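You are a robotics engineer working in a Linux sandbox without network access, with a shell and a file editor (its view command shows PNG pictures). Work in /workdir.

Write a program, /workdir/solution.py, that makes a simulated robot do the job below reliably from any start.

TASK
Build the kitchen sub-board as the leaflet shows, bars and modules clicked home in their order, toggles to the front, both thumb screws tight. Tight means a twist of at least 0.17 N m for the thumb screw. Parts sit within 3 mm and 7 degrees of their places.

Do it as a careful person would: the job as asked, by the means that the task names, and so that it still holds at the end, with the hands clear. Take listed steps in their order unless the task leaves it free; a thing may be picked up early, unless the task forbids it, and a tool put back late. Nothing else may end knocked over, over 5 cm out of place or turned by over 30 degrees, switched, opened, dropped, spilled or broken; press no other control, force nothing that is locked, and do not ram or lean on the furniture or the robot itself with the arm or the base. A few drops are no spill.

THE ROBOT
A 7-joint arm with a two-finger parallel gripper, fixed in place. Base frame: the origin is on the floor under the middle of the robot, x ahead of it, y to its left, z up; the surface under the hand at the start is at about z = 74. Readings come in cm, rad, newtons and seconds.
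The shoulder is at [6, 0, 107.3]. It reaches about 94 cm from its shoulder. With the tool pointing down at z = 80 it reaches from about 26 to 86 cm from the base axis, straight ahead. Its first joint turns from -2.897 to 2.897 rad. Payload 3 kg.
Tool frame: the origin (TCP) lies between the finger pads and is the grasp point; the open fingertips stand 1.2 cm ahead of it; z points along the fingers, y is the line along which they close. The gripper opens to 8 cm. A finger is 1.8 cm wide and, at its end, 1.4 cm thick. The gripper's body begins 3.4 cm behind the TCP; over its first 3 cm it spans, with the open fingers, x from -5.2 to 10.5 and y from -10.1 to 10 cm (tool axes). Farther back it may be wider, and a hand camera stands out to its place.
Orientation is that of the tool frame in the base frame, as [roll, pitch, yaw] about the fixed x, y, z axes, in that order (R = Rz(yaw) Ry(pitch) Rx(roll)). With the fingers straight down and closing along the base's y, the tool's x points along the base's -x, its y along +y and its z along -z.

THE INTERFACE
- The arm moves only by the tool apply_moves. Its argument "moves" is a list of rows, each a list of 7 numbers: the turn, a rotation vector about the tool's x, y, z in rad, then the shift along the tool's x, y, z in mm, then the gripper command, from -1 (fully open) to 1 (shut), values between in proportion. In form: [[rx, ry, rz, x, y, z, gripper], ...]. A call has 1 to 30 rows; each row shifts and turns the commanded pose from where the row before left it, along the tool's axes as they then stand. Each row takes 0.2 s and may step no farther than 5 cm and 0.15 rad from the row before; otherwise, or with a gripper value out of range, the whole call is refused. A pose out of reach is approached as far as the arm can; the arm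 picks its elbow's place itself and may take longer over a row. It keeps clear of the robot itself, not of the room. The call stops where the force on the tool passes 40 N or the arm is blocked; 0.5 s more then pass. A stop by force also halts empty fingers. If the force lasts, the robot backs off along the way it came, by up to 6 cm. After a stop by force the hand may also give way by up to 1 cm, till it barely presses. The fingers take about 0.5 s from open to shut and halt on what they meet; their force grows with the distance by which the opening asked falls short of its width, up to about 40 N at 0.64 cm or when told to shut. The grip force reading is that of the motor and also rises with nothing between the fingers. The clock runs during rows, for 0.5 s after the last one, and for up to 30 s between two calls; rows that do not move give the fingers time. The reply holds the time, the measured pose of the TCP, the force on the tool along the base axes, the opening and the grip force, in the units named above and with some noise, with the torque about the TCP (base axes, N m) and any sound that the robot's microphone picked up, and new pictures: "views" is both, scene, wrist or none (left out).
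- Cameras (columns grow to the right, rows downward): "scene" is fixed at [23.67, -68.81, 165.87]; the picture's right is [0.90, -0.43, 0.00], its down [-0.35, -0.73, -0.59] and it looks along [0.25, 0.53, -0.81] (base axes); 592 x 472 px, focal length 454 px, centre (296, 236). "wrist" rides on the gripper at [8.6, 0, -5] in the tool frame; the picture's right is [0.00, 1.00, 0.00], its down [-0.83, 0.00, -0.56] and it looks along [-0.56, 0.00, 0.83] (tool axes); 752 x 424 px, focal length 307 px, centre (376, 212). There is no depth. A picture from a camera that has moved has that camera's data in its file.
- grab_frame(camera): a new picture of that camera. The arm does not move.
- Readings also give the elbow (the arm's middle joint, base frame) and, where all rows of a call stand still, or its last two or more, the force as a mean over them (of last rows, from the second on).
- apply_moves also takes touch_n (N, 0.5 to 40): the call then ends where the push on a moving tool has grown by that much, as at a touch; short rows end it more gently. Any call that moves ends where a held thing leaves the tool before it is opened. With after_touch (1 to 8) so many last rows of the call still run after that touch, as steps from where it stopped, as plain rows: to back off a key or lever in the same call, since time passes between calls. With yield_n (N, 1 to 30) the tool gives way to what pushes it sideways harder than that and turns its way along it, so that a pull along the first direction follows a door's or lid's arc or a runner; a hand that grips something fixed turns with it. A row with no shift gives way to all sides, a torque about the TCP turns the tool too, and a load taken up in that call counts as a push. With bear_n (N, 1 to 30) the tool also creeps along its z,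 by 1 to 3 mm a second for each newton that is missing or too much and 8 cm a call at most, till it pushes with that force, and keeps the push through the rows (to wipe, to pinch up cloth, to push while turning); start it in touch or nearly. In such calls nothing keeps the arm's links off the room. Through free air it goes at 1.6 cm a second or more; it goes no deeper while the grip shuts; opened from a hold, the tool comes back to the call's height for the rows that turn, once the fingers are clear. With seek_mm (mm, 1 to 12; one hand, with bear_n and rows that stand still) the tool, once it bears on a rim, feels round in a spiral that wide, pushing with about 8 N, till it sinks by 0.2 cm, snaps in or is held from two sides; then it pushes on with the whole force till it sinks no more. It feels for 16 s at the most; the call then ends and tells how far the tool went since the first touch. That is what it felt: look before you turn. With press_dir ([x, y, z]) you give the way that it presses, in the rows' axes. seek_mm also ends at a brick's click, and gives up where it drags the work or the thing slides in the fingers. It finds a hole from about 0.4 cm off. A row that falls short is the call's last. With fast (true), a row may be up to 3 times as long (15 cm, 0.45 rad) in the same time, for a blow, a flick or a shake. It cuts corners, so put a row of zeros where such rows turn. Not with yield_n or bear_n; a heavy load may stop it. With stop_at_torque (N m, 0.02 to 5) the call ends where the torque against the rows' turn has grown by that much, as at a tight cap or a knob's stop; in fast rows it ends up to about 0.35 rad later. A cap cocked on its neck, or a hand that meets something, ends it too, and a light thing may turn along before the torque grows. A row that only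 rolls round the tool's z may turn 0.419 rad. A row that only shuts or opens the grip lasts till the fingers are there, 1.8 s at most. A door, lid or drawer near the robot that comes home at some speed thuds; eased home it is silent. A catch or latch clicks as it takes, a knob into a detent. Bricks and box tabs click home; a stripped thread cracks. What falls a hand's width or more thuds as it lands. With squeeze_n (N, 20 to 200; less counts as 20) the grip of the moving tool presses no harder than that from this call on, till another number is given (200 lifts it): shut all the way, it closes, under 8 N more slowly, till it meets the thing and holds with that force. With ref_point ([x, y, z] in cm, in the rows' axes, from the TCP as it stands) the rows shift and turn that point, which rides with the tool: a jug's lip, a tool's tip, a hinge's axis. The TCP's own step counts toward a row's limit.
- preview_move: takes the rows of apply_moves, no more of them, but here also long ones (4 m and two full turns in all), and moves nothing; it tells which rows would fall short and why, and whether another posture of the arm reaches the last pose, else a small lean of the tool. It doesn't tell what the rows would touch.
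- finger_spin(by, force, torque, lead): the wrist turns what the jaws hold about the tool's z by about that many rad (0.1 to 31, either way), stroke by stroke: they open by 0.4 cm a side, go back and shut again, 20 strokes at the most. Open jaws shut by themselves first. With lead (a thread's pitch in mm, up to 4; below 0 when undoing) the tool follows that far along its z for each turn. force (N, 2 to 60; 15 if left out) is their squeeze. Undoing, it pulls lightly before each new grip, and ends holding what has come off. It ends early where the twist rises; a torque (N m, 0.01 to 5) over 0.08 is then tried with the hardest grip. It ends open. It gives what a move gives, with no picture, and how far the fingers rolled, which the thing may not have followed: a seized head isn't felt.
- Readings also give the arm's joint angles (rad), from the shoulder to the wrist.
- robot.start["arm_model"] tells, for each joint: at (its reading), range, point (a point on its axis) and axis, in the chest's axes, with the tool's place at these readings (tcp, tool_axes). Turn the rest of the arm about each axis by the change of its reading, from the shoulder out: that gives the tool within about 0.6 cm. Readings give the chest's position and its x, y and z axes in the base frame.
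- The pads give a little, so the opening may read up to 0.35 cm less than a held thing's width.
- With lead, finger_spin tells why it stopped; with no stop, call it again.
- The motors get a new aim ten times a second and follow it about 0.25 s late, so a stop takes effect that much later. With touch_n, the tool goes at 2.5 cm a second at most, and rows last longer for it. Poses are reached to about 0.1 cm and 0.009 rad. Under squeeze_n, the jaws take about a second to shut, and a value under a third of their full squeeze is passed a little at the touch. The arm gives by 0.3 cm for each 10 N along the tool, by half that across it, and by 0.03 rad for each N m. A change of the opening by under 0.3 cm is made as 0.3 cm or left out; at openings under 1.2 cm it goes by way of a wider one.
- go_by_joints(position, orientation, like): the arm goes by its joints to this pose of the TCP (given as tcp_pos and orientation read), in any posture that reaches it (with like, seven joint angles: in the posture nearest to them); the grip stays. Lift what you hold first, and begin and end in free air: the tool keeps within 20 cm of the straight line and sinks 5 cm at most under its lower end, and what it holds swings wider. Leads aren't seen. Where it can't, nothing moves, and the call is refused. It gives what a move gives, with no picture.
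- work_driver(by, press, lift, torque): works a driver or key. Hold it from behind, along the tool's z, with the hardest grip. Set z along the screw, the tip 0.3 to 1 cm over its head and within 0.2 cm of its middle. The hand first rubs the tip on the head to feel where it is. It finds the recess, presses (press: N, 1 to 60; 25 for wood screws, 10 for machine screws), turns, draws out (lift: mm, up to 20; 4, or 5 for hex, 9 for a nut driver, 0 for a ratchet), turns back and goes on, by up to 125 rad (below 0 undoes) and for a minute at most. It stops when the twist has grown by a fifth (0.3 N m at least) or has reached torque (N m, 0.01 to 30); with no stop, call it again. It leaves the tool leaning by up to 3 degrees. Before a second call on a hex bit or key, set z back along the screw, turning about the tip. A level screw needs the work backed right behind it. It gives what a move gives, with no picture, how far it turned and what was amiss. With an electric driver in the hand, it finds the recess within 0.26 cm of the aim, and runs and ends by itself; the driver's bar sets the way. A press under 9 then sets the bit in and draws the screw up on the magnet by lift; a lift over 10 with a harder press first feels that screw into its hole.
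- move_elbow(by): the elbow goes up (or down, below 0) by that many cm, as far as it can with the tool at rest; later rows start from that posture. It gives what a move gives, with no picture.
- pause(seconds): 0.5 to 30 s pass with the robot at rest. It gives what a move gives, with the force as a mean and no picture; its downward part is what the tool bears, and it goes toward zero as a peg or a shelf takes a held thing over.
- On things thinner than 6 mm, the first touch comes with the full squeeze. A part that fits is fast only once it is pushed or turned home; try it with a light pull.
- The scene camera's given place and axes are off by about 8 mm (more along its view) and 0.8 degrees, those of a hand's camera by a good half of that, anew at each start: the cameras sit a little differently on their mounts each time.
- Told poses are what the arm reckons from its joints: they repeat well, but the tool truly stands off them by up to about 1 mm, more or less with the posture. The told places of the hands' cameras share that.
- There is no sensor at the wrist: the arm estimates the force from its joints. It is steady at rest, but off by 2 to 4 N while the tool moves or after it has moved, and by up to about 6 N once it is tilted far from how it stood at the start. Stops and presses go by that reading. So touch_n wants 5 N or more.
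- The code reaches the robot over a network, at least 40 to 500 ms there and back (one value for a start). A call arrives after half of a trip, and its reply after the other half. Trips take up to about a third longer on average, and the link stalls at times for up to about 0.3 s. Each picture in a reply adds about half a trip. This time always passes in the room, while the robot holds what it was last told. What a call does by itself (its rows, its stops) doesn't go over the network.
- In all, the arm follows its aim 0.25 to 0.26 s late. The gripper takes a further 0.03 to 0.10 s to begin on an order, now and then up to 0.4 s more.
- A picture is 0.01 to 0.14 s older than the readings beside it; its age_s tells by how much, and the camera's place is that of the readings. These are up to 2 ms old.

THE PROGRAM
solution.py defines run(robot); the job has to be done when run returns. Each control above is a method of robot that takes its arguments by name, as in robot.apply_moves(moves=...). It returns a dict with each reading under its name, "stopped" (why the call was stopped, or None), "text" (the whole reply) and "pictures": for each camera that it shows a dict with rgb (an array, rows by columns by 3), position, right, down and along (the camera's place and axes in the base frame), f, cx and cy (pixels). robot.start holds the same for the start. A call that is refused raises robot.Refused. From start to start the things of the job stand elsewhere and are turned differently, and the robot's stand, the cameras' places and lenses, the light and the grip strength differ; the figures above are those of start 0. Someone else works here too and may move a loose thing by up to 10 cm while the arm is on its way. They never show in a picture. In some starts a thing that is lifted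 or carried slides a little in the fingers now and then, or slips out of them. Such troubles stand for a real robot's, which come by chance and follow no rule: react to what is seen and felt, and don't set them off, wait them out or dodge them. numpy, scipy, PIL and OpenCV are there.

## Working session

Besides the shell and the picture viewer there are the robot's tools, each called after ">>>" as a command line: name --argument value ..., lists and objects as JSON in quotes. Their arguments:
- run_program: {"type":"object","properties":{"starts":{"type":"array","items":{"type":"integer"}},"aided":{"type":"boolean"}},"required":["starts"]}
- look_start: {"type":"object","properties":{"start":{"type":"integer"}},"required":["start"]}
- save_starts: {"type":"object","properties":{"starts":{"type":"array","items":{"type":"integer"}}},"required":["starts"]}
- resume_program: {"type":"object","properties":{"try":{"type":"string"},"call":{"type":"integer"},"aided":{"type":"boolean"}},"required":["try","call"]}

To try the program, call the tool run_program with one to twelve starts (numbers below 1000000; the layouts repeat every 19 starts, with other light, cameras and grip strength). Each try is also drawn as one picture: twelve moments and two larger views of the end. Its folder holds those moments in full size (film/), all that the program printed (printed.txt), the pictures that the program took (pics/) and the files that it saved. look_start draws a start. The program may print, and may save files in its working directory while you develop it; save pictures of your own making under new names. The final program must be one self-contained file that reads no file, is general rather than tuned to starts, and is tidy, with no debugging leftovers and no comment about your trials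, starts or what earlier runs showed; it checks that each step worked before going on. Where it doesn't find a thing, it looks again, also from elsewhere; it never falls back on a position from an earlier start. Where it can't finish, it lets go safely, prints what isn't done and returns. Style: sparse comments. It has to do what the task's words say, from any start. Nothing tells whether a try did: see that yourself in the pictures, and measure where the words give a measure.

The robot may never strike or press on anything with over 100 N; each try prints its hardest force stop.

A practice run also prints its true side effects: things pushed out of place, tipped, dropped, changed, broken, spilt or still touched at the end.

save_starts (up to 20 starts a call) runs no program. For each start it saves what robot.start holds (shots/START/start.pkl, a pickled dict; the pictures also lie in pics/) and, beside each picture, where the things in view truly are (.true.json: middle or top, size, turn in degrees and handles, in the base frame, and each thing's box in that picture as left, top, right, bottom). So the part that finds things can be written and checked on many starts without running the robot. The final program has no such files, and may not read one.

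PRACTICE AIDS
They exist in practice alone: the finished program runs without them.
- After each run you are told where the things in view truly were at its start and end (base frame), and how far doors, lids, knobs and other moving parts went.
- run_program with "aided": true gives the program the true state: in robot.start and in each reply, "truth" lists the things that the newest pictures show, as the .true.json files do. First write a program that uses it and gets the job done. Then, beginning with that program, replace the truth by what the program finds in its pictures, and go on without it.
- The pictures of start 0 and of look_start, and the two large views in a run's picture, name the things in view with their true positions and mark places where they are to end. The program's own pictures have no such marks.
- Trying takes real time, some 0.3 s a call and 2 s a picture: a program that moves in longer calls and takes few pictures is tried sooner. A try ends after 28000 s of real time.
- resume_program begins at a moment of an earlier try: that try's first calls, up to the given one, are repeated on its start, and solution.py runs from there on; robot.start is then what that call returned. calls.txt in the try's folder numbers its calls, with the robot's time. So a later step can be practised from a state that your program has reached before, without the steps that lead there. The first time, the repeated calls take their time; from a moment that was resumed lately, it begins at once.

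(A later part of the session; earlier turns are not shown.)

```bash
cd /workdir; ls dev; wc -l dev/[a-z]_*.py; cat dev/a_geom.py dev/b_parts.py
```

```text
a_geom.py
b_parts.py
ba0.py
c_view.py
cal
case.pkl
core.py
d_find.py
ds.py
e_arm.py
f_plan.py
g_job.py
h3.npy
h3b.npy
h_work.py
harness.py
m1.py
m2.py
meas.py
mk.sh
o1.py
p1.py
p2.py
p3.py
p4.py
plib.py
sv.py
t1.py
t2.py
t3.py
t4.py
t5.py
t6.py
t7.py
t8.py
t9.py
vw.py
x1.py
x2.py
x3.py
  170 dev/a_geom.py
  161 dev/b_parts.py
  153 dev/c_view.py
  272 dev/d_find.py
  236 dev/e_arm.py
  243 dev/f_plan.py
  127 dev/g_job.py
  148 dev/h_work.py
 1510 total
"""Builds the kitchen sub-board. Lengths are in cm; poses are 4 x 4 matrices in the base frame."""
import collections
import functools
import itertools

import cv2
import numpy as np
from scipy import ndimage
from scipy.spatial.transform import Rotation

TABLE = 74.0
X, Y, Z = np.eye(3)
WOOD, WHITE, BLACK, RED, ORANGE, YELLOW, GREEN, BLUE, PURPLE, OTHER = range(10)


class Trouble(Exception):
    """A step did not work."""


# ---------------------------------------------------------------- geometry

def unit(v):
    return np.asarray(v, float) / np.linalg.norm(v)


def rot(vector):
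    return Rotation.from_rotvec(vector).as_matrix()


def rotvec(R):
    return Rotation.from_matrix(R).as_rotvec()


def pose(p=(0, 0, 0), R=None):
    T = np.eye(4)
    T[:3, 3] = p
    if R is not None:
        T[:3, :3] = R
    return T


def flat(x, y, z, yaw=0.0):
    return pose((x, y, z), rot(Z * yaw))


def inv(T):
    return pose(-T[:3, :3].T @ T[:3, 3], T[:3, :3].T)


def carry(T, points):
    return np.asarray(points) @ T[:3, :3].T + T[:3, 3]


def shifted(T, by):
    return pose(T[:3, 3] + by, T[:3, :3])


def turned(T, vector, about):
    return pose(about) @ pose(R=rot(vector)) @ pose(-np.asarray(about)) @ T


def angle_between(A, B):
    return np.arccos(np.clip((np.trace(A[:3, :3].T @ B[:3, :3]) - 1) / 2, -1, 1))


def heading(v):
    return np.arctan2(v[1], v[0])


def wrap(a):
    return (a + np.pi) % (2 * np.pi) - np.pi


CORNERS = np.array(list(itertools.product((0, 1), repeat=3)), float)


class Shape:
    """Boxes (x0, x1, y0, y1, z0, z1, colour), upright rounds (x, y, r, z0, z1, colour) and painted marks."""

    def __init__(self, boxes=(), rounds=(), marks=()):
        cubes = list(boxes) + [(x - r, x + r, y - r, y + r, a, b, c) for x, y, r, a, b, c in rounds] + list(marks)
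        table = np.array(cubes, float)
        spans = np.sort(table[:, :6].reshape(-1, 3, 2), axis=2)
        self.lo, self.hi = spans[..., 0], spans[..., 1]
        self.colour = table[:, 6].astype(int)
        self.solids = len(boxes) + len(rounds)
        self.round = np.zeros(len(table), bool)
        self.round[len(boxes):self.solids] = True
        self.low, self.high = self.lo[:self.solids].min(0), self.hi[:self.solids].max(0)
        self.middle = (self.low + self.high) / 2
        self.radius = np.linalg.norm(self.high - self.low) / 2
        self.corners = self.low + CORNERS * (self.high - self.low)
        self._edges = None

    def lowest(self, T):
        half, up = (self.hi - self.lo)[:self.solids] / 2, np.abs(T[2, :3])
        drop = np.where(self.round[:self.solids], half[:, 0] * np.hypot(*up[:2]) + half[:, 2] * up[2], half @ up)
        return (carry(T, self.lo[:self.solids] + half)[:, 2] - drop).min()

    def colour_at(self, points):
        found = np.full(len(points), -1)
        for lo, hi, colour, is_round in zip(self.lo, self.hi, self.colour, self.round):
            inside = ((points > lo) & (points < hi)).all(1)
            if is_round:
                inside &= np.linalg.norm(points[:, :2] - (lo + hi)[:2] / 2, axis=1) < (hi[0] - lo[0]) / 2
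            found[inside] = colour
        return found

    def cast(self, origin, rays):
        """Depth and colour of the first surface on each ray."""
        rays = np.where(np.abs(rays) < 1e-9, 1e-9, rays)
        slope = np.ascontiguousarray((1 / rays).T)
        depth, colour = np.full(len(rays), np.inf), np.full(len(rays), -1)
        for lo, hi, paint, is_round in zip(self.lo - origin, self.hi - origin, self.colour, self.round):
            a, b = lo[:, None] * slope, hi[:, None] * slope
            near, far = np.minimum(a, b), np.maximum(a, b)
            if is_round:
                centre, square = (lo + hi)[:2] / 2, (rays[:, :2] ** 2).sum(1)
                mid = rays[:, :2] @ centre / square
                half = mid ** 2 - (centre @ centre - (hi[0] - lo[0]) ** 2 / 4) / square
                half = np.sign(half) * np.sqrt(np.abs(half))
                near[:2], far[:2] = mid - half, mid + half
            near, far = near.max(0), far.min(0)
            hit = (near < far) & (near > 0) & (near < depth)
            depth[hit], colour[hit] = near[hit], paint
        return depth, colour

    def edges(self, eye):
        """Points on the outer edges, and on the outlines of rounds as seen from `eye`, with their directions."""
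        step = np.clip(self.radius / 25, 0.12, 0.4)
        if self._edges is None:
            self._edges = self.trace_edges(step)
        points, along = self._edges
        for lo, hi in zip(self.lo[self.round], self.hi[self.round]):
            centre, r = (lo + hi)[:2] / 2, (hi - lo)[0] / 2
            aside = np.arccos(min(1, r / np.linalg.norm(eye[:2] - centre)))
            outline = [(*(centre + r * np.array([np.cos(a), np.sin(a)])), z) for z in np.arange(lo[2] + 0.1, hi[2], step)
                       for a in heading(eye[:2] - centre) + np.array([-aside, aside])]
            if outline:
                points, along = np.vstack([points, outline]), np.vstack([along, np.tile(Z, (len(outline), 1))])
        return points, along

    def trace_edges(self, step):
        owner, share, along, side = [], [], [], []
        for k, size in enumerate(self.hi - self.lo):
            if self.round[k]:
                turn = np.linspace(0, 2 * np.pi, max(12, int(np.pi * size[0] / step)), endpoint=False)
                radial = np.c_[np.cos(turn), np.sin(turn), 0 * turn]
                lines = [((radial + (1, 1, 2 * level)) / 2, np.cross(Z, radial), radial) for level in (0, 1)]
            else:
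                lines = []
                for axis in np.flatnonzero(size > 0.25):
                    n = max(2, int(size[axis] / step))
                    for corner in CORNERS[CORNERS[:, axis] == 0]:
                        u = corner + np.eye(3)[axis] * ((np.arange(n) + 0.5) / n)[:, None]
                        lines.append((u, np.tile(np.eye(3)[axis], (n, 1)), np.tile(np.eye(3)[axis - 1], (n, 1))))
            for u, direction, across in lines:
                owner += [k] * len(u)
                share.append(u), along.append(direction), side.append(across)
        owner, share, along, side = np.array(owner), np.vstack(share), np.vstack(along), np.vstack(side)
        points = self.lo[owner] + share * (self.hi - self.lo)[owner]
        third = np.cross(along, side)
        around = np.array([self.colour_at(points + 0.004 * (a * side + b * third))
                           for a, b in itertools.product((-1, 1), repeat=2)])
        filled = (around >= 0).sum(0)
        two_colours = np.where(around < 0, 99, around).min(0) != around.max(0)
        painted = owner >= self.solids
        keep = np.flatnonzero(np.where(painted, filled == 1, (filled % 2 == 1) | ((filled == 2) & two_colours)))
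        keep = keep[np.unique(np.round(points[keep] / step * 1.5), axis=0, return_index=True)[1]]
        return points[keep], along[keep]


# ---------------------------------------------------------------- the parts
# Each part's frame: origin under its middle, x along the rail, y to the back, z up.

def both(make):
    return [item for s in (-1, 1) for item in make(s)]


def module_shape(w, colour, socket):
    boxes = both(lambda s: [(-w, w, 1.79 * s, 4.09 * s, 0, 0.5, WHITE)])
    marks = [(-0.4, 0.4, -4.13, -4.09, 0.95, 1.85, ORANGE)]
    if socket:
        boxes += [(-w, w, -4.09, 4.09, 0.5, 3.02, WHITE)]
        boxes += both(lambda s: [(-w, w, 2.28 * s, 4.09 * s, 3.02, 4.39, WHITE)])
    else:
        boxes += [(-w, w, -4.09, 4.09, 0.5, 4.39, WHITE), (-w, w, -2.24, 2.24, 4.39, 6.59, WHITE)]
    if colour is not None:
        boxes += [(0.34 - w, w - 0.34, -1.67, -0.93, 6.59, 7.37, colour)]
        marks += [(0.12 - w, w - 0.12, -2.09, 0.7, 6.59, 6.61, colour)]
    return Shape(boxes, marks=marks)


PEGS = [(-5.5, 5.84), (5.19, 5.84)]
HOLES = (-2.8, 2.8)
POSTS = [(-12.0, -6.2), (12.0, 6.2)]
NOTCHES = [(-5.5, -8.15), (5.5, -8.15), (-5.5, 8.15), (5.5, 8.15)]
FLOOR, RAIL_SEAT, WALL_TOP, FIN_TOP = 1.6, 1.82, 4.18, 2.8


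def case_shape():
    boxes = [(-15, 15, -9.75, 9.75, 0, 1.12, OTHER), (-13.5, 13.5, -8.3, 8.3, 1.12, FLOOR, WHITE),
             (-11.13, 11.13, -1.7, 1.7, 2.22, 2.32, WHITE), (-10.8, 10.8, -3.6, -2.41, FLOOR, 1.75, ORANGE)]
    boxes += both(lambda s: [(13.2 * s, 13.5 * s, -8.3, 8.3, FLOOR, WALL_TOP, WHITE),
                             (-13.5, 13.5, 8 * s, 8.3 * s, FLOOR, 2.08, WHITE)])
    boxes += both(lambda s: [(a, b, 8 * s, 8.3 * s, 2.08, WALL_TOP, WHITE)
                             for a, b in ((-13.5, -6.635), (-4.365, 4.365), (6.635, 13.5))])
    boxes += [(x - 0.085, x + 0.085, -3.4, -2.6, 1.75, FIN_TOP - 0.02, ORANGE) for x in np.arange(-9.9, 10, 1.8)]
    rounds = [(x, y, 0.68, FLOOR, 6.38, WHITE) for x, y in POSTS] + [(x, y, 0.24, 6.38, 6.39, BLACK) for x, y in POSTS]
    marks = [(x - 2, x + 2, y - 0.4, y + 0.4, FLOOR, FLOOR + 0.01, colour)
             for (x, y), colour in zip(PEGS, (BLUE, GREEN))]
    return Shape(boxes, rounds, marks)


def cover_shape():
    boxes = both(lambda s: [(-13.5, 13.5, 2.32 * s, 8.3 * s, 2.42, 2.48, WHITE),
                            (10.85 * s, 13.5 * s, -2.32, 2.32, 2.42, 2.48, WHITE),
                            (-13.5, 13.5, 8 * s, 8.3 * s, 0, 2.42, WHITE),
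                            (13.2 * s, 13.5 * s, -8, 8, 0, 2.42, WHITE),
                            (-2.96, 2.96, 5.13 * s, 5.85 * s, 2.48, 3.85, WHITE)])
    return Shape(boxes, [(x, y, 0.29, 2.48, 2.49, BLACK) for x, y in POSTS])


class Kind:
    """A type of part. `ups` are its own directions that may point up when it rests. `same` are turns that
    leave it as it was, `alike` a half turn that only its marks give away. `pinches` are boxes that the
    fingers may take along an axis; `perch` is its height in a holder."""

    def __init__(self, name, shape, count=1, ups=(Z,), same=(), alike=None, pinches=(), perch=None):
        self.name, self.shape, self.count, self.pinches, self.perch = name, shape, count, pinches, perch
        self.ups = [unit(up) for up in ups]
        self.same = [np.eye(4)] + [turned(np.eye(4), turn, shape.middle) for turn in same]
        self.alike = None if alike is None else turned(np.eye(4), alike * np.pi, shape.middle)

    def resting(self, up):
        """Its pose on the plane z = 0 with that side up and its middle over the origin."""
        axis = np.cross(up, Z)
        R = rot((unit(axis) if np.linalg.norm(axis) > 1e-6 else X) * np.arccos(np.clip(up[2], -1, 1)))
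        middle = R @ self.shape.middle
        return pose((-middle[0], -middle[1], -self.shape.lowest(pose(R=R))), R)

    def rests(self):
        return ([pose(Z * self.perch)] if self.perch else []) + [self.resting(up) for up in self.ups]


class Thing:
    def __init__(self, kind, T):
        self.kind, self.shape, self.T = kind, kind.shape, T
        self.fitted = False
        self.facing_known = kind.alike is None

    @property
    def middle(self):
        return carry(self.T, self.shape.middle)

    @property
    def body(self):
        return self.shape, self.T


def module(name, units, colour=None, count=1, socket=False):
    w = 0.9 * units - 0.03
    if socket:
        pinches = both(lambda s: [(-w, w, 2.28 * s, 4.09 * s, 3.02, 4.39, 1)]) + [(-w, w, -4.09, 4.09, 0.5, 3.02, 0)]
    else:
        pinches = [(-w, w, -2.24, 2.24, 4.39, 6.59, 1), (-w, w, -2.24, 2.24, 0.5, 6.59, 0)]
    plain = colour is None
    return Kind(name, module_shape(w, colour, socket), count, (Z, X, -X, Y, -Y) + (-Z,) * plain,
                alike=Z if plain else None, pinches=pinches)


def bar(name, colour):
    brass = (-3.79, 3.79, -0.41, 0.41, 1.79, 2.36)
    shape = Shape([(-3.99, 3.99, -0.69, 0.69, 0, 1.79, colour), brass + (YELLOW,)], marks=[brass[:4] + (2.36, 2.37, WHITE)])
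    pinches = [(-3.99, 3.99, -0.69, 0.69, 0, 1.79, 1), brass + (1,), brass[:4] + (0, 2.36, 2)]
    return Kind(name, shape, 1, (Z, Y, X, -Z), HALF_TURN, pinches=pinches)


def whole(x, y, z, axes):
    return [(-x, x, -y, y, 0, z, axis) for axis in axes]


HALF_TURN = [Z * np.pi]
CASE = Kind('case', case_shape())
LEAFLET = Kind('leaflet', Shape([(-21, 21, -14.85, 14.85, 0, 0.15, WHITE)]), ups=[(0, 0.866, 0.5)])
LEGEND = Kind('picture of the finished row', Shape(
    [(0.55 * k - 3.3, 0.55 * k - 2.75, -0.47, 0.47, 0, 0.15, colour) for k, colour in enumerate(
        (RED, RED, BLACK, BLACK, ORANGE, PURPLE, YELLOW, BLUE, YELLOW, BLUE, GREEN))]), ups=LEAFLET.ups)
BLOCK = Kind('screw block', Shape([(-4.85, 4.85, -1.6, 1.6, 0, 1.98, WOOD)],
                                  [(x, 0, 0.26, 1.98, 1.99, BLACK) for x in HOLES]), same=HALF_TURN)
COVER = Kind('cover', cover_shape(), same=HALF_TURN,
             pinches=[(-2.96, 2.96, -5.85, -5.13, 2.48, 3.85, axis) for axis in (1, 0)])
GROMMET = Kind('grommet', Shape(both(lambda s: [(-1.43, 1.43, 0.2 * s, 0.49 * s, 0, 2.47, BLACK)])
                                + [(-1.09, 1.09, -0.2, 0.2, 0.38, 2.47, BLACK)]),
               4, (Z, Y), HALF_TURN, pinches=whole(1.43, 0.49, 2.47, (1, 0, 2)))
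NEUTRAL, EARTH = bar('neutral bar', BLUE), bar('earth bar', GREEN)
MAIN, SAFETY = module('main switch', 2, RED), module('safety switch', 2, BLACK)
CARRIER, BLANK = module('surge carrier', 1, socket=True), module('blank module', 1)
C32, C20 = module('32 A breaker', 1, PURPLE), module('20 A breaker', 1, YELLOW, 2)
C16, C10 = module('16 A breaker', 1, BLUE, 2), module('10 A breaker', 1, GREEN)
CARTRIDGE = Kind('surge cartridge', Shape([(-0.84, 0.84, -2.24, 2.24, 0, 3.57, ORANGE)],
                                          marks=[(-0.5, 0.5, -0.4, 0.4, 3.57, 3.59, GREEN)]),
                 1, (Z, X, Y, -Z), HALF_TURN, Y, whole(0.84, 2.24, 3.57, (1, 0)))
SCREW = Kind('thumb screw', Shape(rounds=[(0, 0, 1.22, 1.6, 2.6, BLACK), (0, 0, 0.55, 1.2, 1.6, BLACK),
                                          (0, 0, 0.2, 0, 1.2, WHITE)]),
             2, (Z, -Z, (1.6, 0, 1.02), X), [Z * k * np.pi / 6 for k in range(1, 12)],
             pinches=[(-0.4, 0.4, -1.22, 1.22, 1.6, 2.6, 1)], perch=0.8)
LOOSE = [COVER, MAIN, C32, C20, C16, C10, SAFETY, CARTRIDGE, NEUTRAL, EARTH, BLANK, CARRIER, GROMMET, SCREW]

# How a part goes in: the height at which it enters its guides, the height that shows it is in them, how far it keeps
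# off its neighbour till then, the push (N), the most that the hand may lean, and where a fingertip can click it home.
Fit = collections.namedtuple('Fit', 'entry inside aside force lean spot')
FITS = {GROMMET: Fit(2.54, 1.6, 0, 15, 0.1, None), COVER: Fit(1.85, 1.2, 0, 8, 0.6, None),
        SCREW: Fit(1.2, 0.68, 0, 6, 1.06, None), CARRIER: Fit(0.98, 0.35, 0.4, 28, 0.1, (0.35, 0, 3.02)),
        CARTRIDGE: Fit(1.37, 0.35, 0.4, 28, 0.1, (0.35, 0, 3.57)),
        **dict.fromkeys((NEUTRAL, EARTH), Fit(0.75, 0.4, 0, 8, 0.1, (0, 0, 2.37))),
        **dict.fromkeys((MAIN, SAFETY, C32, C20, C16, C10, BLANK), Fit(0.98, 0.35, 0.4, 28, 0.1, (0.3, 0.9, 6.6)))}


def leaflet_steps():
    """What goes where, in the case's frame and in the leaflet's order."""
    steps = [(GROMMET, pose((x, y, 1.64))) for x, y in NOTCHES]
    steps += [(kind, pose((x, y, FLOOR))) for kind, (x, y) in zip((NEUTRAL, EARTH), PEGS)]
    left = -10.8
    for kind in (MAIN, SAFETY, CARRIER, C32, C20, C16, C20, C16, C10, BLANK):
        half = kind.shape.high[0] + 0.03
        steps.append((kind, pose((left + half, 0, RAIL_SEAT))))
        if kind is CARRIER:
            steps.append((CARTRIDGE, pose((left + half, 0, RAIL_SEAT + 3.02))))
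        left += 2 * half
    return steps + [(COVER, pose((0, 0, WALL_TOP)))] + [(SCREW, pose((x, y, 5.46))) for x, y in POSTS]
```

```bash
cd /workdir; cat dev/c_view.py; cat dev/mk.sh dev/harness.py
```

```text
# ---------------------------------------------------------------- pictures

# Colour, then mean and spread of red over blue, green excess and brightness (logs, from the table's own).
SHADES = np.array([
    (WOOD, 0.00, 0.000, 0.00, 0.06, 0.020, 0.25), (WOOD, 0.10, 0.020, -0.60, 0.10, 0.030, 0.40),
    (WHITE, -0.53, -0.040, 0.50, 0.06, 0.020, 0.25), (WHITE, -0.42, -0.035, 0.05, 0.09, 0.020, 0.28),
    (BLACK, -0.56, -0.055, -0.85, 0.07, 0.025, 0.25), (BLACK, -0.35, -0.060, -1.50, 0.22, 0.040, 0.38),
    (ORANGE, 0.58, -0.050, -0.35, 0.22, 0.045, 0.45), (ORANGE, 1.15, 0.130, -0.35, 0.30, 0.100, 0.40),
    (YELLOW, 0.42, 0.240, 0.15, 0.20, 0.080, 0.35), (YELLOW, 1.20, 0.620, 0.15, 0.35, 0.150, 0.40),
    (GREEN, -0.72, 0.580, 0.00, 0.15, 0.170, 0.35), (GREEN, -0.30, 0.530, -0.75, 0.16, 0.130, 0.35),
    (BLUE, -1.42, -0.100, -0.30, 0.24, 0.040, 0.35), (BLUE, -1.10, -0.140, -1.00, 0.18, 0.040, 0.30),
    (RED, 0.55, -0.600, -0.85, 0.28, 0.130, 0.35), (PURPLE, -0.80, -0.520, -0.55, 0.10, 0.140, 0.40)])


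def tones(rgb):
    logs = np.log(cv2.GaussianBlur(rgb.astype(np.float32), (0, 0), 0.7) + 4)
    r, g, b = np.moveaxis(logs, 2, 0)
    tone = np.dstack([r - b, g - (r + b) / 2, g])
    some = tone[::3, ::3].reshape(-1, 3)
    wooden = (some[:, 0] > 0.45) & (some[:, 0] < 1.0) & (np.abs(some[:, 1] - 0.055) < 0.07) & (some[:, 2] > 4)
    if wooden.sum() < 300:
        return tone - np.float32((0.63, 0.055, 4.8))
    return tone - np.median(some[wooden], axis=0)


def colour_odds(rgb):
    tone = tones(rgb)
    odds = np.zeros((OTHER + 1,) + rgb.shape[:2], np.float32)
    for shade in SHADES.astype(np.float32):
        distance = (((tone - shade[1:4]) / shade[4:]) ** 2).sum(2)
        odds[int(shade[0])] += (1 + distance / 6) ** -4.5 / shade[4:].prod()
    return odds / odds.sum(0)


def sample(image, uv, outside=0.0):
    shape = uv.shape[:-1]
    uv = uv.reshape(-1, 2).astype(np.float32)
    grid = np.resize(uv, (len(uv) // 1024 + 1, 1024, 2)) if len(uv) else np.zeros((1, 1024, 2), np.float32)
    values = cv2.remap(image, grid, None, cv2.INTER_LINEAR, borderValue=(outside,) * 4)
    return values.reshape((-1,) + image.shape[2:])[:len(uv)].reshape(shape + image.shape[2:])


class View:
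    """A picture with its camera; `mount` is the camera's true pose in its told frame."""

    def __init__(self, picture, mount, tool=None):
        self.rgb = np.asarray(picture['rgb'])
        self.image = cv2.GaussianBlur(self.rgb.astype(np.float32) / 255, (0, 0), 0.6)
        self.odds = colour_odds(self.rgb)
        axes = np.array([picture['right'], picture['down'], picture['along']], float).T
        self.told = pose(picture['position'], rot(rotvec(axes))) if tool is None else tool @ CAMERA
        self.mount, self.tool = mount, tool
        self.f, self.centre = picture['f'], np.array([picture['cx'], picture['cy']]) - 0.5
        self.clear = self.whole = np.pad(np.ones(np.array(self.rgb.shape[:2]) - 4, np.float32), 2)
        self.opening = None

    def hide_fingers(self, margin):
        self.clear, fingers = self.whole.copy(), finger_shape(self.opening)
        for lo, hi in zip(fingers.lo - margin, fingers.hi + margin):
            uv = self.project(lo + CORNERS * (hi - lo), CAMERA @ self.mount)
            cv2.fillConvexPoly(self.clear, cv2.convexHull(np.round(uv).astype(np.int32)), 0)

    @property
    def camera(self):
        return self.told @ self.mount

    def project(self, points, camera=None):
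        local = carry(inv(self.camera if camera is None else camera), points)
        return local[..., :2] / np.maximum(local[..., 2:], 0.5) * self.f + self.centre

    def rays(self, uv):
        return np.c_[(uv - self.centre) / self.f, np.ones(len(uv))] @ self.camera[:3, :3].T

    def cast(self, scene, uv):
        """Depth, colour and number in `scene` of what each pixel should show."""
        rays, origin = self.rays(uv), self.camera[:3, 3]
        depth = np.where(rays[:, 2] < -1e-3, (TABLE - origin[2]) / np.minimum(rays[:, 2], -1e-3), np.inf)
        colour, owner = np.full(len(uv), WOOD), np.full(len(uv), -1)
        for k, (shape, T) in enumerate(scene):
            box = self.project(carry(T, shape.corners))
            near = np.flatnonzero(((uv > box.min(0) - 1) & (uv < box.max(0) + 1)).all(1))
            if len(near):
                reach, paint = shape.cast(carry(inv(T), origin), rays[near] @ T[:3, :3])
                front = reach < depth[near]
                near = near[front]
                depth[near], colour[near], owner[near] = reach[front], paint[front], k
        return depth, colour, owner

    def match(self, shape, T, others, reach):
        """Pairs the visible edge points of a shape with edges found within `reach` pixels of them."""
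        camera = self.camera
        points, along = shape.edges(carry(inv(T), camera[:3, 3]))
        world = carry(T, points)
        uv = self.project(world)
        ids = np.flatnonzero(sample(self.clear, uv) > 0.99)
        scene = [(shape, T)] + list(others)
        depth = (world[ids] - camera[:3, 3]) @ camera[:3, 2]
        ids = ids[(self.cast(scene, uv[ids])[0] > depth - 0.06) & (depth > 2)]
        tangent = self.project(world[ids] + 0.1 * along[ids] @ T[:3, :3].T) - uv[ids]
        length = np.linalg.norm(tangent, axis=1)
        long_enough = length > 0.03 * self.f / np.linalg.norm(world[ids] - camera[:3, 3], axis=1)
        ids, tangent = ids[long_enough], (tangent / np.maximum(length, 1e-9)[:, None])[long_enough]
        uv, normal = uv[ids], tangent[:, ::-1] * (1, -1)
        steps = np.arange(-np.ceil(reach) - 2, np.ceil(reach) + 2.1, 0.5)
        line = uv[:, None] + steps[:, None] * normal[:, None]
        profile = sum(sample(self.image, line + k * tangent[:, None]) for k in (-1, 0, 1)) / 3
        slope = np.linalg.norm(profile[:, 5:-3] - profile[:, 3:-5], axis=2)
        slope /= profile.mean((1, 2))[:, None] + 0.1
        peak = np.zeros(slope.shape, bool)
        peak[:, 1:-1] = (slope[:, 1:-1] >= slope[:, :-2]) & (slope[:, 1:-1] > slope[:, 2:])
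        clear = sample(self.clear, line)
        peak &= (clear[:, 8:] > 0.99) & (clear[:, :-8] > 0.99)
        before, after = (self.cast(scene, uv + k * normal)[1] for k in (-1.2, 1.2))
        agree = np.ones(slope.shape)
        for colour in np.unique(np.r_[before, after]):
            if colour != OTHER:
                odds = 0.1 + 0.9 * sample(self.odds[colour], line)
                agree[before == colour] *= odds[before == colour, :-8]
                agree[after == colour] *= odds[after == colour, 8:]
        steps = steps[4:-4]
        merit = peak * slope / (slope + 0.15) * np.sqrt(agree) * np.exp(-(steps / reach) ** 2)
        best = np.clip(merit.argmax(1), 1, len(steps) - 2)
        rows = np.arange(len(ids))
        a, b, c = (slope[rows, best + k] for k in (-1, 0, 1))
        offset = steps[best] + 0.25 * (a - c) / np.minimum(a - 2 * b + c, -1e-6)
        weight = peak[rows, best] * b / (b + 0.15) * np.sqrt(agree[rows, best]) * (b > 0.03)
        weight *= np.where(before == after, 0.6, 1.0)
        offset = np.clip(offset, -reach - 1, reach + 1)
        return Match(self, ids, points[ids], uv + offset[:, None] * normal, normal, weight)


class Match:
    def __init__(self, view, ids, points, found, normal, weight):
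        self.view, self.ids, self.points, self.found, self.normal, self.weight = view, ids, points, found, normal, weight

    def misses(self, T, camera=None):
        return ((self.view.project(carry(T, self.points), camera) - self.found) * self.normal).sum(1)


def robust_fit(misses, weight, spread, scale, start=None):
    """Steps that bring `misses` to zero; outliers count little and `spread` is each step's likely size."""
    spread = np.asarray(spread, float)
    x = np.zeros(len(spread)) if start is None else np.array(start, float)
    at = misses(x)
    jacobian = np.array([(misses(x + 1e-4 * d) - at) / 1e-4 for d in np.eye(len(x))]).T
    step = np.zeros(len(x))
    for _ in range(8):
        trust = weight / (1 + ((at + jacobian @ step) / scale) ** 2) ** 2 / scale ** 2 / 4
        normal = jacobian.T @ (jacobian * trust[:, None]) + np.diag(spread ** -2)
        step = np.linalg.solve(normal, -jacobian.T @ (trust * at) - x / spread ** 2)
    return x + step
#!/bin/bash
cd /workdir/dev; cat [a-z]_*.py harness.py $1 > ../solution.py; python -m py_compile ../solution.py


import pickle, time, glob, os, sys, traceback
np.set_printoptions(precision=2, suppress=True, linewidth=200)
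KINDS = {k.name: k for k in LOOSE + [BLOCK, CASE, LEAFLET]}
class Counter:
    def __init__(self, robot): self._r, self.n, self.start, self.Refused, self.truth = robot, 0, robot.start, robot.Refused, []
    def __getattr__(self, name):
        f = getattr(self._r, name)
        def call(**k):
            r = f(**k); self.n += 1
            if r.get('truth'): self.truth = r['truth']
            return r
        return call
ROBOT = None
def note(*a):
    print('%d' % ROBOT.n, *[('%.2f' % x if isinstance(x, (float, np.floating)) else x) for x in a], flush=True)
class Pk(pickle.Pickler):
    def persistent_id(self, o):
        if isinstance(o, Kind): return ('k', o.name)
        if isinstance(o, Shape):
            for k in KINDS.values():
                if k.shape is o: return ('s', k.name)
        if isinstance(o, Counter): return ('r', 0)
        if isinstance(o, type) and o.__name__ in ('Job', 'Arm', 'Thing', 'Planner', 'Kinematics', 'Move', 'View'): return ('c', o.__name__)
class Un(pickle.Unpickler):
    def persistent_load(self, p):
        return KINDS[p[1]] if p[0] == 'k' else KINDS[p[1]].shape if p[0] == 's' else ROBOT if p[0] == 'r' else globals()[p[1]]
def checkpoint(job, name=''):
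    reply, job.arm.reply = job.arm.reply, None
    Pk(open('ck%d.pkl' % ROBOT.n, 'wb')).dump((ROBOT.n, job)); job.arm.reply = reply
    open('checkpoints.txt', 'a').write('%d %s\n' % (ROBOT.n, name))
def restore(run, n):
    n, job = Un(open(glob.glob('/workdir/runs/%s*/ck%d.pkl' % (run, n))[0], 'rb')).load()
    ROBOT.n = n; job.arm.reply = ROBOT.start
    return job
def keep(name, view, items):
    pickle.dump(dict(rgb=view.rgb, tool=view.tool, mount=view.mount, opening=view.opening, f=view.f,
                     items=[([k.name for k in KINDS.values() if k.shape is s][0], T) for s, T in items]), open('v%04d_%s.pkl' % (ROBOT.n, name), 'wb'))
def run(robot):
    global ROBOT
    ROBOT = Counter(robot); t = time.time()
    try: main(ROBOT)
    except Exception: traceback.print_exc(file=sys.stdout)
    note('real %.0fs' % (time.time() - t))
```

```bash
cd /workdir; cat dev/d_find.py
```

```text
# ---------------------------------------------------------------- finding things

class Plan:
    """The pictures laid onto level planes over a patch of the table."""

    def __init__(self, views, frame, half, cell):
        self.views, self.cell = views, cell
        self.corner = frame @ pose((-half[0], -half[1], 0))
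        self.size = int(2 * half[0] / cell), int(2 * half[1] / cell)
        self.maps = {}

    def lay(self, view, image, height):
        plane = inv(view.camera) @ shifted(self.corner, Z * height)
        lens = np.array([[view.f, 0, view.centre[0]], [0, view.f, view.centre[1]], [0, 0, 1]])
        H = lens @ np.c_[plane[:3, :2] * self.cell, plane[:3, 3]]
        laid = cv2.warpPerspective(image, H, self.size, flags=cv2.WARP_INVERSE_MAP | cv2.INTER_LINEAR)
        ahead = H[2, 0] * np.arange(self.size[0]) + H[2, 1] * np.arange(self.size[1])[:, None] + H[2, 2]
        return laid * np.where(ahead > 2, (30 / np.maximum(ahead, 15)) ** 2, 0).astype(np.float32)

    def share(self, colour, height):
        """How much the views show that colour at each spot, and under None how well they see the spot."""
        key = colour, round(height / self.cell)
        if key not in self.maps:
            total = sum(self.lay(v, v.clear if colour is None else v.clear * v.odds[colour], key[1] * self.cell)
                        for v in self.views)
            self.maps[key] = total if colour is None else total / (self.share(None, height) + 0.005)
        return self.maps[key]

    def cells(self, points):
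        return carry(inv(self.corner), points)[..., :2] / self.cell

    def footprint(self, shape, T):
        mask = np.zeros(self.size[::-1], np.uint8)
        cv2.fillConvexPoly(mask, cv2.convexHull(np.round(self.cells(carry(T, shape.corners))).astype(np.int32)), 1)
        return mask > 0

    def table(self):
        wood = cv2.morphologyEx((self.share(WOOD, 0) > 0.6).astype(np.uint8), cv2.MORPH_OPEN, np.ones((9, 9)))
        return cv2.fillConvexPoly(np.zeros_like(wood), cv2.convexHull(cv2.findNonZero(wood)), 1) > 0

    def spots(self):
        """A grid of points on the table, each with its distance from the edge."""
        inside = ndimage.distance_transform_edt(np.pad(self.table(), 1))[1:-1, 1:-1] * self.cell
        stride = int(2.5 / self.cell)
        rows, columns = (stride * k for k in np.nonzero(inside[::stride, ::stride]))
        return np.c_[carry(self.corner, np.c_[columns, rows, 0 * rows] * self.cell)[:, :2], inside[rows, columns]]

    def guesses(self, kind, rest, count, taken=False, swing=np.pi):
        """The likeliest poses of a kind that rests so, with scores up to 1."""
        groups, anchor = stencil(kind.shape, rest)
        found = self.share(groups[0][0], anchor[2])
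        stride = 2 if kind.shape.radius > 3 else 1
        rows, columns = (stride * k for k in np.nonzero(((found > 0.3) & np.logical_not(taken))[::stride, ::stride]))
        if not len(rows):
            return []
        turns = np.arange(-swing, swing, np.clip(0.5 / kind.shape.radius, 0.07, 0.17))
        scores = np.ones((len(turns), len(rows)), np.float32)
        pad = int(2 * kind.shape.radius / self.cell) + 8
        width = self.size[0] + 2 * pad
        index = (rows + pad) * width + columns + pad
        padded = {}
        for colour, weight, points in groups:
            total = np.zeros_like(scores)
            for x, y, z in points - (anchor[0], anchor[1], 0):
                key = colour, round(z / self.cell)
                if key not in padded:
                    seen = self.share(None, z) > 0.005
                    value = self.share(colour, z) if colour >= 0 else 1 - self.share(-colour, z)
                    padded[key] = np.pad(np.where(seen, value, 0.4), pad, constant_values=0.4).ravel()
                spot = (x + 1j * y) * np.exp(1j * turns) / self.cell
                step = (np.round(spot.imag) * width + np.round(spot.real)).astype(int)
                total += padded[key][index + step[:, None]]
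            scores *= (total / len(points) + 0.02) ** weight
        best, turn = scores.max(0), turns[scores.argmax(0)]
        out = []
        while len(out) < count and best.max() > 0.3:
            k = best.argmax()
            T = self.corner @ flat(columns[k] * self.cell, rows[k] * self.cell, 0, turn[k]) \
                @ pose((-anchor[0], -anchor[1], 0)) @ rest
            out.append((float(best[k]), T))
            best[np.hypot(rows - rows[k], columns - columns[k]) * self.cell < 0.45 * kind.shape.radius + 0.5] = 0
        return out


def stencil(shape, rest):
    """Spots on a shape's top by colour, rarest first, and spots around it (under minus its main colour)."""
    step = np.clip(shape.radius / 20, 0.12, 0.25) if shape.radius < 20 else 1.2
    line = np.arange(-shape.radius - 2, shape.radius + 2, step)
    spots = np.stack(np.meshgrid(line, line), 2)
    eye = np.array([0, 0, 3000.0])
    rays = np.c_[spots.reshape(-1, 2) / eye[2], -np.ones(len(line) ** 2)]
    depth, colour = shape.cast(carry(inv(rest), eye), rays @ rest[:3, :3])
    height, colour = (eye[2] - depth).reshape(len(line), -1), colour.reshape(len(line), -1)
    gap, nearest = ndimage.distance_transform_edt(colour < 0, return_indices=True)
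    points = np.dstack([spots, height[tuple(nearest)]])
    areas = sorted(((colour == c).sum(), c) for c in np.unique(colour) if 0 <= c < OTHER)
    areas = [(area, c) for area, c in areas if area > max(0.3 / step ** 2, 0.005 * areas[-1][0])]
    weights = np.array([area for area, _ in areas]) ** 0.25

    def some(mask):
        return points[mask][np.random.default_rng(0).permutation(mask.sum())[:40]]

    groups = [(c, 0.6 * w / weights.sum(), some(colour == c)) for (_, c), w in zip(areas, weights)]
    margin = 0.3 + 0.03 * shape.radius
    groups.append((-areas[-1][1], 0.4, some((gap * step > margin) & (gap * step < 2 * margin + step))))
    inner = ndimage.distance_transform_edt(colour == areas[0][1]) - 0.01 * np.linalg.norm(spots, axis=2)
    return groups, points[np.unravel_index(inner.argmax(), inner.shape)]


def views_of(views, point, count):
    """The nearest views that have the point in the clear."""
    good = [v for v in views if sample(v.clear, v.project(point[None]))[0] > 0.5]
    return sorted(good, key=lambda v: np.linalg.norm(v.camera[:3, 3] - point))[:count]


LEVEL = (1, 1, 1e-5, 1e-6, 1e-6, 0.3)


def support_of(misses, weight):
    return float((np.minimum(weight / 0.25, 1) * np.exp(-(misses / 0.9) ** 2)).mean())


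def refine(shape, T, views, others=(), reaches=(6, 3, 1.5), spread=LEVEL, frame=None):
    """Fits a pose to the edges in the views; also gives the share of its edges that were met.
    `spread` is how far it may shift and turn in `frame` (by default level, at its middle)."""
    frame, x = pose(carry(T, shape.middle)) if frame is None else frame, np.zeros(6)
    local = inv(frame) @ T

    def moved(step):
        return frame @ pose(step[:3], rot(step[3:])) @ local

    def misses(step):
        now = moved(step)
        return np.concatenate([m.misses(now) for m in matches])

    for reach in reaches:
        matches = [v.match(shape, moved(x), others, reach) for v in views]
        weight = np.concatenate([m.weight for m in matches] + [[]])
        if len(weight) < 12:
            return T, 0.0
        x = robust_fit(misses, weight, spread, reach / 2.5, x)
    return moved(x), support_of(misses(x), weight)


def pixels_of(view, bodies, most=2500):
    corners = np.vstack([view.project(carry(T, shape.corners)) for shape, T in bodies])
    low = np.maximum(corners.min(0), 0).astype(int)
    high = np.minimum(corners.max(0) + 1, view.clear.shape[::-1]).astype(int)
    stride = max(1, int(np.sqrt(np.prod(np.maximum(high - low, 0)) / most)))
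    rows, columns = (k.ravel() for k in np.mgrid[low[1]:max(high[1], low[1]):stride, low[0]:max(high[0], low[0]):stride])
    return np.c_[columns, rows][view.clear[rows, columns] > 0], stride


def agreement(shape, T, views, others=()):
    """How well the pixels that the shape should fill have its colours (0 to 1)."""
    hits, counts = np.zeros(OTHER + 1), np.zeros(OTHER + 1)
    for view in views:
        uv = pixels_of(view, [(shape, T)])[0]
        _, colour, owner = view.cast([(shape, T)] + list(others), uv)
        own = owner == 0
        hits += np.bincount(colour[own], view.odds[colour[own], uv[own, 1], uv[own, 0]], OTHER + 1)
        counts += np.bincount(colour[own], minlength=OTHER + 1)
    weights = counts[:OTHER] ** 0.4
    return float((weights * hits[:OTHER] / (counts[:OTHER] + 1e-6)).sum() / (weights.sum() + 1e-6))


def preference(first, second, views, others=(), most=12000):
    """Area in cm2 that speaks for the first body against the second where they would look different."""
    total = 0.0
    for view in views:
        uv, stride = pixels_of(view, [first, second], most)
        (depth, a, _), (_, b, _) = (view.cast([body] + list(others), uv) for body in (first, second))
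        differ = (a != b) & np.isfinite(depth)
        u, v = uv[differ].T
        total += ((view.odds[a[differ], v, u] - view.odds[b[differ], v, u]) * (depth[differ] * stride / view.f) ** 2).sum()
    return total


def calibrate(case, views, mount, reaches):
    """Fits the case's pose and the hand camera's mount (in place) together."""
    first, x = mount.copy(), np.zeros(12)

    def unpack(step):
        return shifted(turned(case, step[3:6], case[:3, 3]), step[:3]), pose(step[6:9], rot(step[9:])) @ first

    def misses(step):
        T, fix = unpack(step)
        return np.concatenate([m.misses(T, m.view.told @ fix) for m in matches])

    for reach in reaches:
        matches = [v.match(CASE.shape, unpack(x)[0], (), reach) for v in views]
        weight = np.concatenate([m.weight for m in matches])
        x = robust_fit(misses, weight, (1, 1, 0.1, 0.001, 0.001, 0.05) + (0.7,) * 3 + (0.02,) * 3, reach / 2.5, x)
        mount[:] = unpack(x)[1]
    return unpack(x)[0], support_of(misses(x), weight)


def find_leaflet(case, views):
    """Finds the leaflet by its picture of the row that is to be built, then by its outline."""
    plan = Plan(views, case @ pose((0, 28, 0)), (55, 20), 0.15)
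    best = None, 0.0
    for _, guess in plan.guesses(LEGEND, shifted(LEGEND.resting(LEGEND.ups[0]), 3.75 * Z), 3, swing=0.7):
        guess = refine(LEGEND.shape, guess, views, reaches=(3, 2))[0] @ pose((-15.11, 10.56, 0))
        found = refine(LEAFLET.shape, guess, views, (), (20, 14, 9, 5, 2.5), (1, 1, 0.1, 0.003, 0.003, 0.1))
        best = max(best, found, key=lambda fit: fit[1])
    return best


def appraise(kind, T, views, others):
    """Fits a guess; gives its merit (0 to 1) and pose."""
    near = views_of(views, carry(T, kind.shape.middle), 5)
    T, support = refine(kind.shape, T, near, others, (4 if kind.shape.radius < 8 else 8, 4, 2.5, 1.5))
    return (support * agreement(kind.shape, T, near, others) if support > 0.2 else 0.0), T


def polish(kind, fit, views, others):
    """Tries nearby poses, in case the fit has caught on the wrong edges."""
    for _ in range(3):
        merit, T = fit
        middle = carry(T, kind.shape.middle)
        level = [axis * (1, 1, 0) for axis in T[:3, :3].T if abs(axis[2]) < 0.75]
        starts = [shifted(T, axis * by) for axis in level for by in (-1.2, -0.5, 0.5, 1.2)]
        if kind.shape.radius < 3:
            starts += [turned(T, Z * by, middle) for by in np.arange(1, 10) * np.pi / 5]
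        fit = max([fit] + [appraise(kind, start, views, others) for start in starts], key=lambda f: f[0])
        if fit[0] < merit + 0.03:
            break
    return fit


def facing(kind, T, views, others):
    """Of the poses that differ only in their marks the likelier, and the area in cm2 that speaks for it."""
    other = T @ kind.alike
    near = views_of(views, carry(T, kind.shape.middle), 12)
    vote = preference((kind.shape, T), (kind.shape, other), near, others)
    return (T, vote) if vote > 0 else (other, -vote)


def overlaps(shape, T, others):
    inner = carry(T, shape.middle + 0.7 * ((shape.lo + shape.hi)[:shape.solids] / 2 - shape.middle))
    return any((np.abs(carry(inv(S), inner) - s.middle) < (s.high - s.low) / 2).all(1).any()
               for s, S in others if s is not BLOCK.shape)


def search(kind, plan, others, count, taken=False):
    """The best poses for that many things of a kind, with their merits."""
    for shape, T in others:
        if shape is not BLOCK.shape:
            taken = taken | plan.footprint(shape, T)
    fits = [appraise(kind, T, plan.views, others) for k, rest in enumerate(kind.rests())
            for _, T in plan.guesses(kind, rest, count + (1 if k > 2 else 4 if kind.shape.radius > 2.5 else 8), taken)]
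    found = []
    for fit in sorted(fits, key=lambda f: -f[0]):
        around = list(others) + [(kind.shape, T) for _, T in found]
        if len(found) < count and fit[0] > 0.08 and not overlaps(kind.shape, fit[1], around):
            fit = polish(kind, fit, plan.views, around) if fit[0] < 0.6 else fit
            if fit[0] > 0.28 and not overlaps(kind.shape, fit[1], around):
                found.append(fit)
    return found


def find_block(screws, views, others):
    """The wooden block, from the screws that stand in it."""
    best = None, 0.3
    for T in screws:
        for turn in np.arange(0, 2 * np.pi, 0.15):
            guess = flat(*T[:2, 3], TABLE, turn) @ pose((HOLES[0], 0, 0))
            near = views_of(views, guess[:3, 3], 5)
            best = max(best, refine(BLOCK.shape, guess, near, others, (3, 1.5)), key=lambda fit: fit[1])
    return best
```

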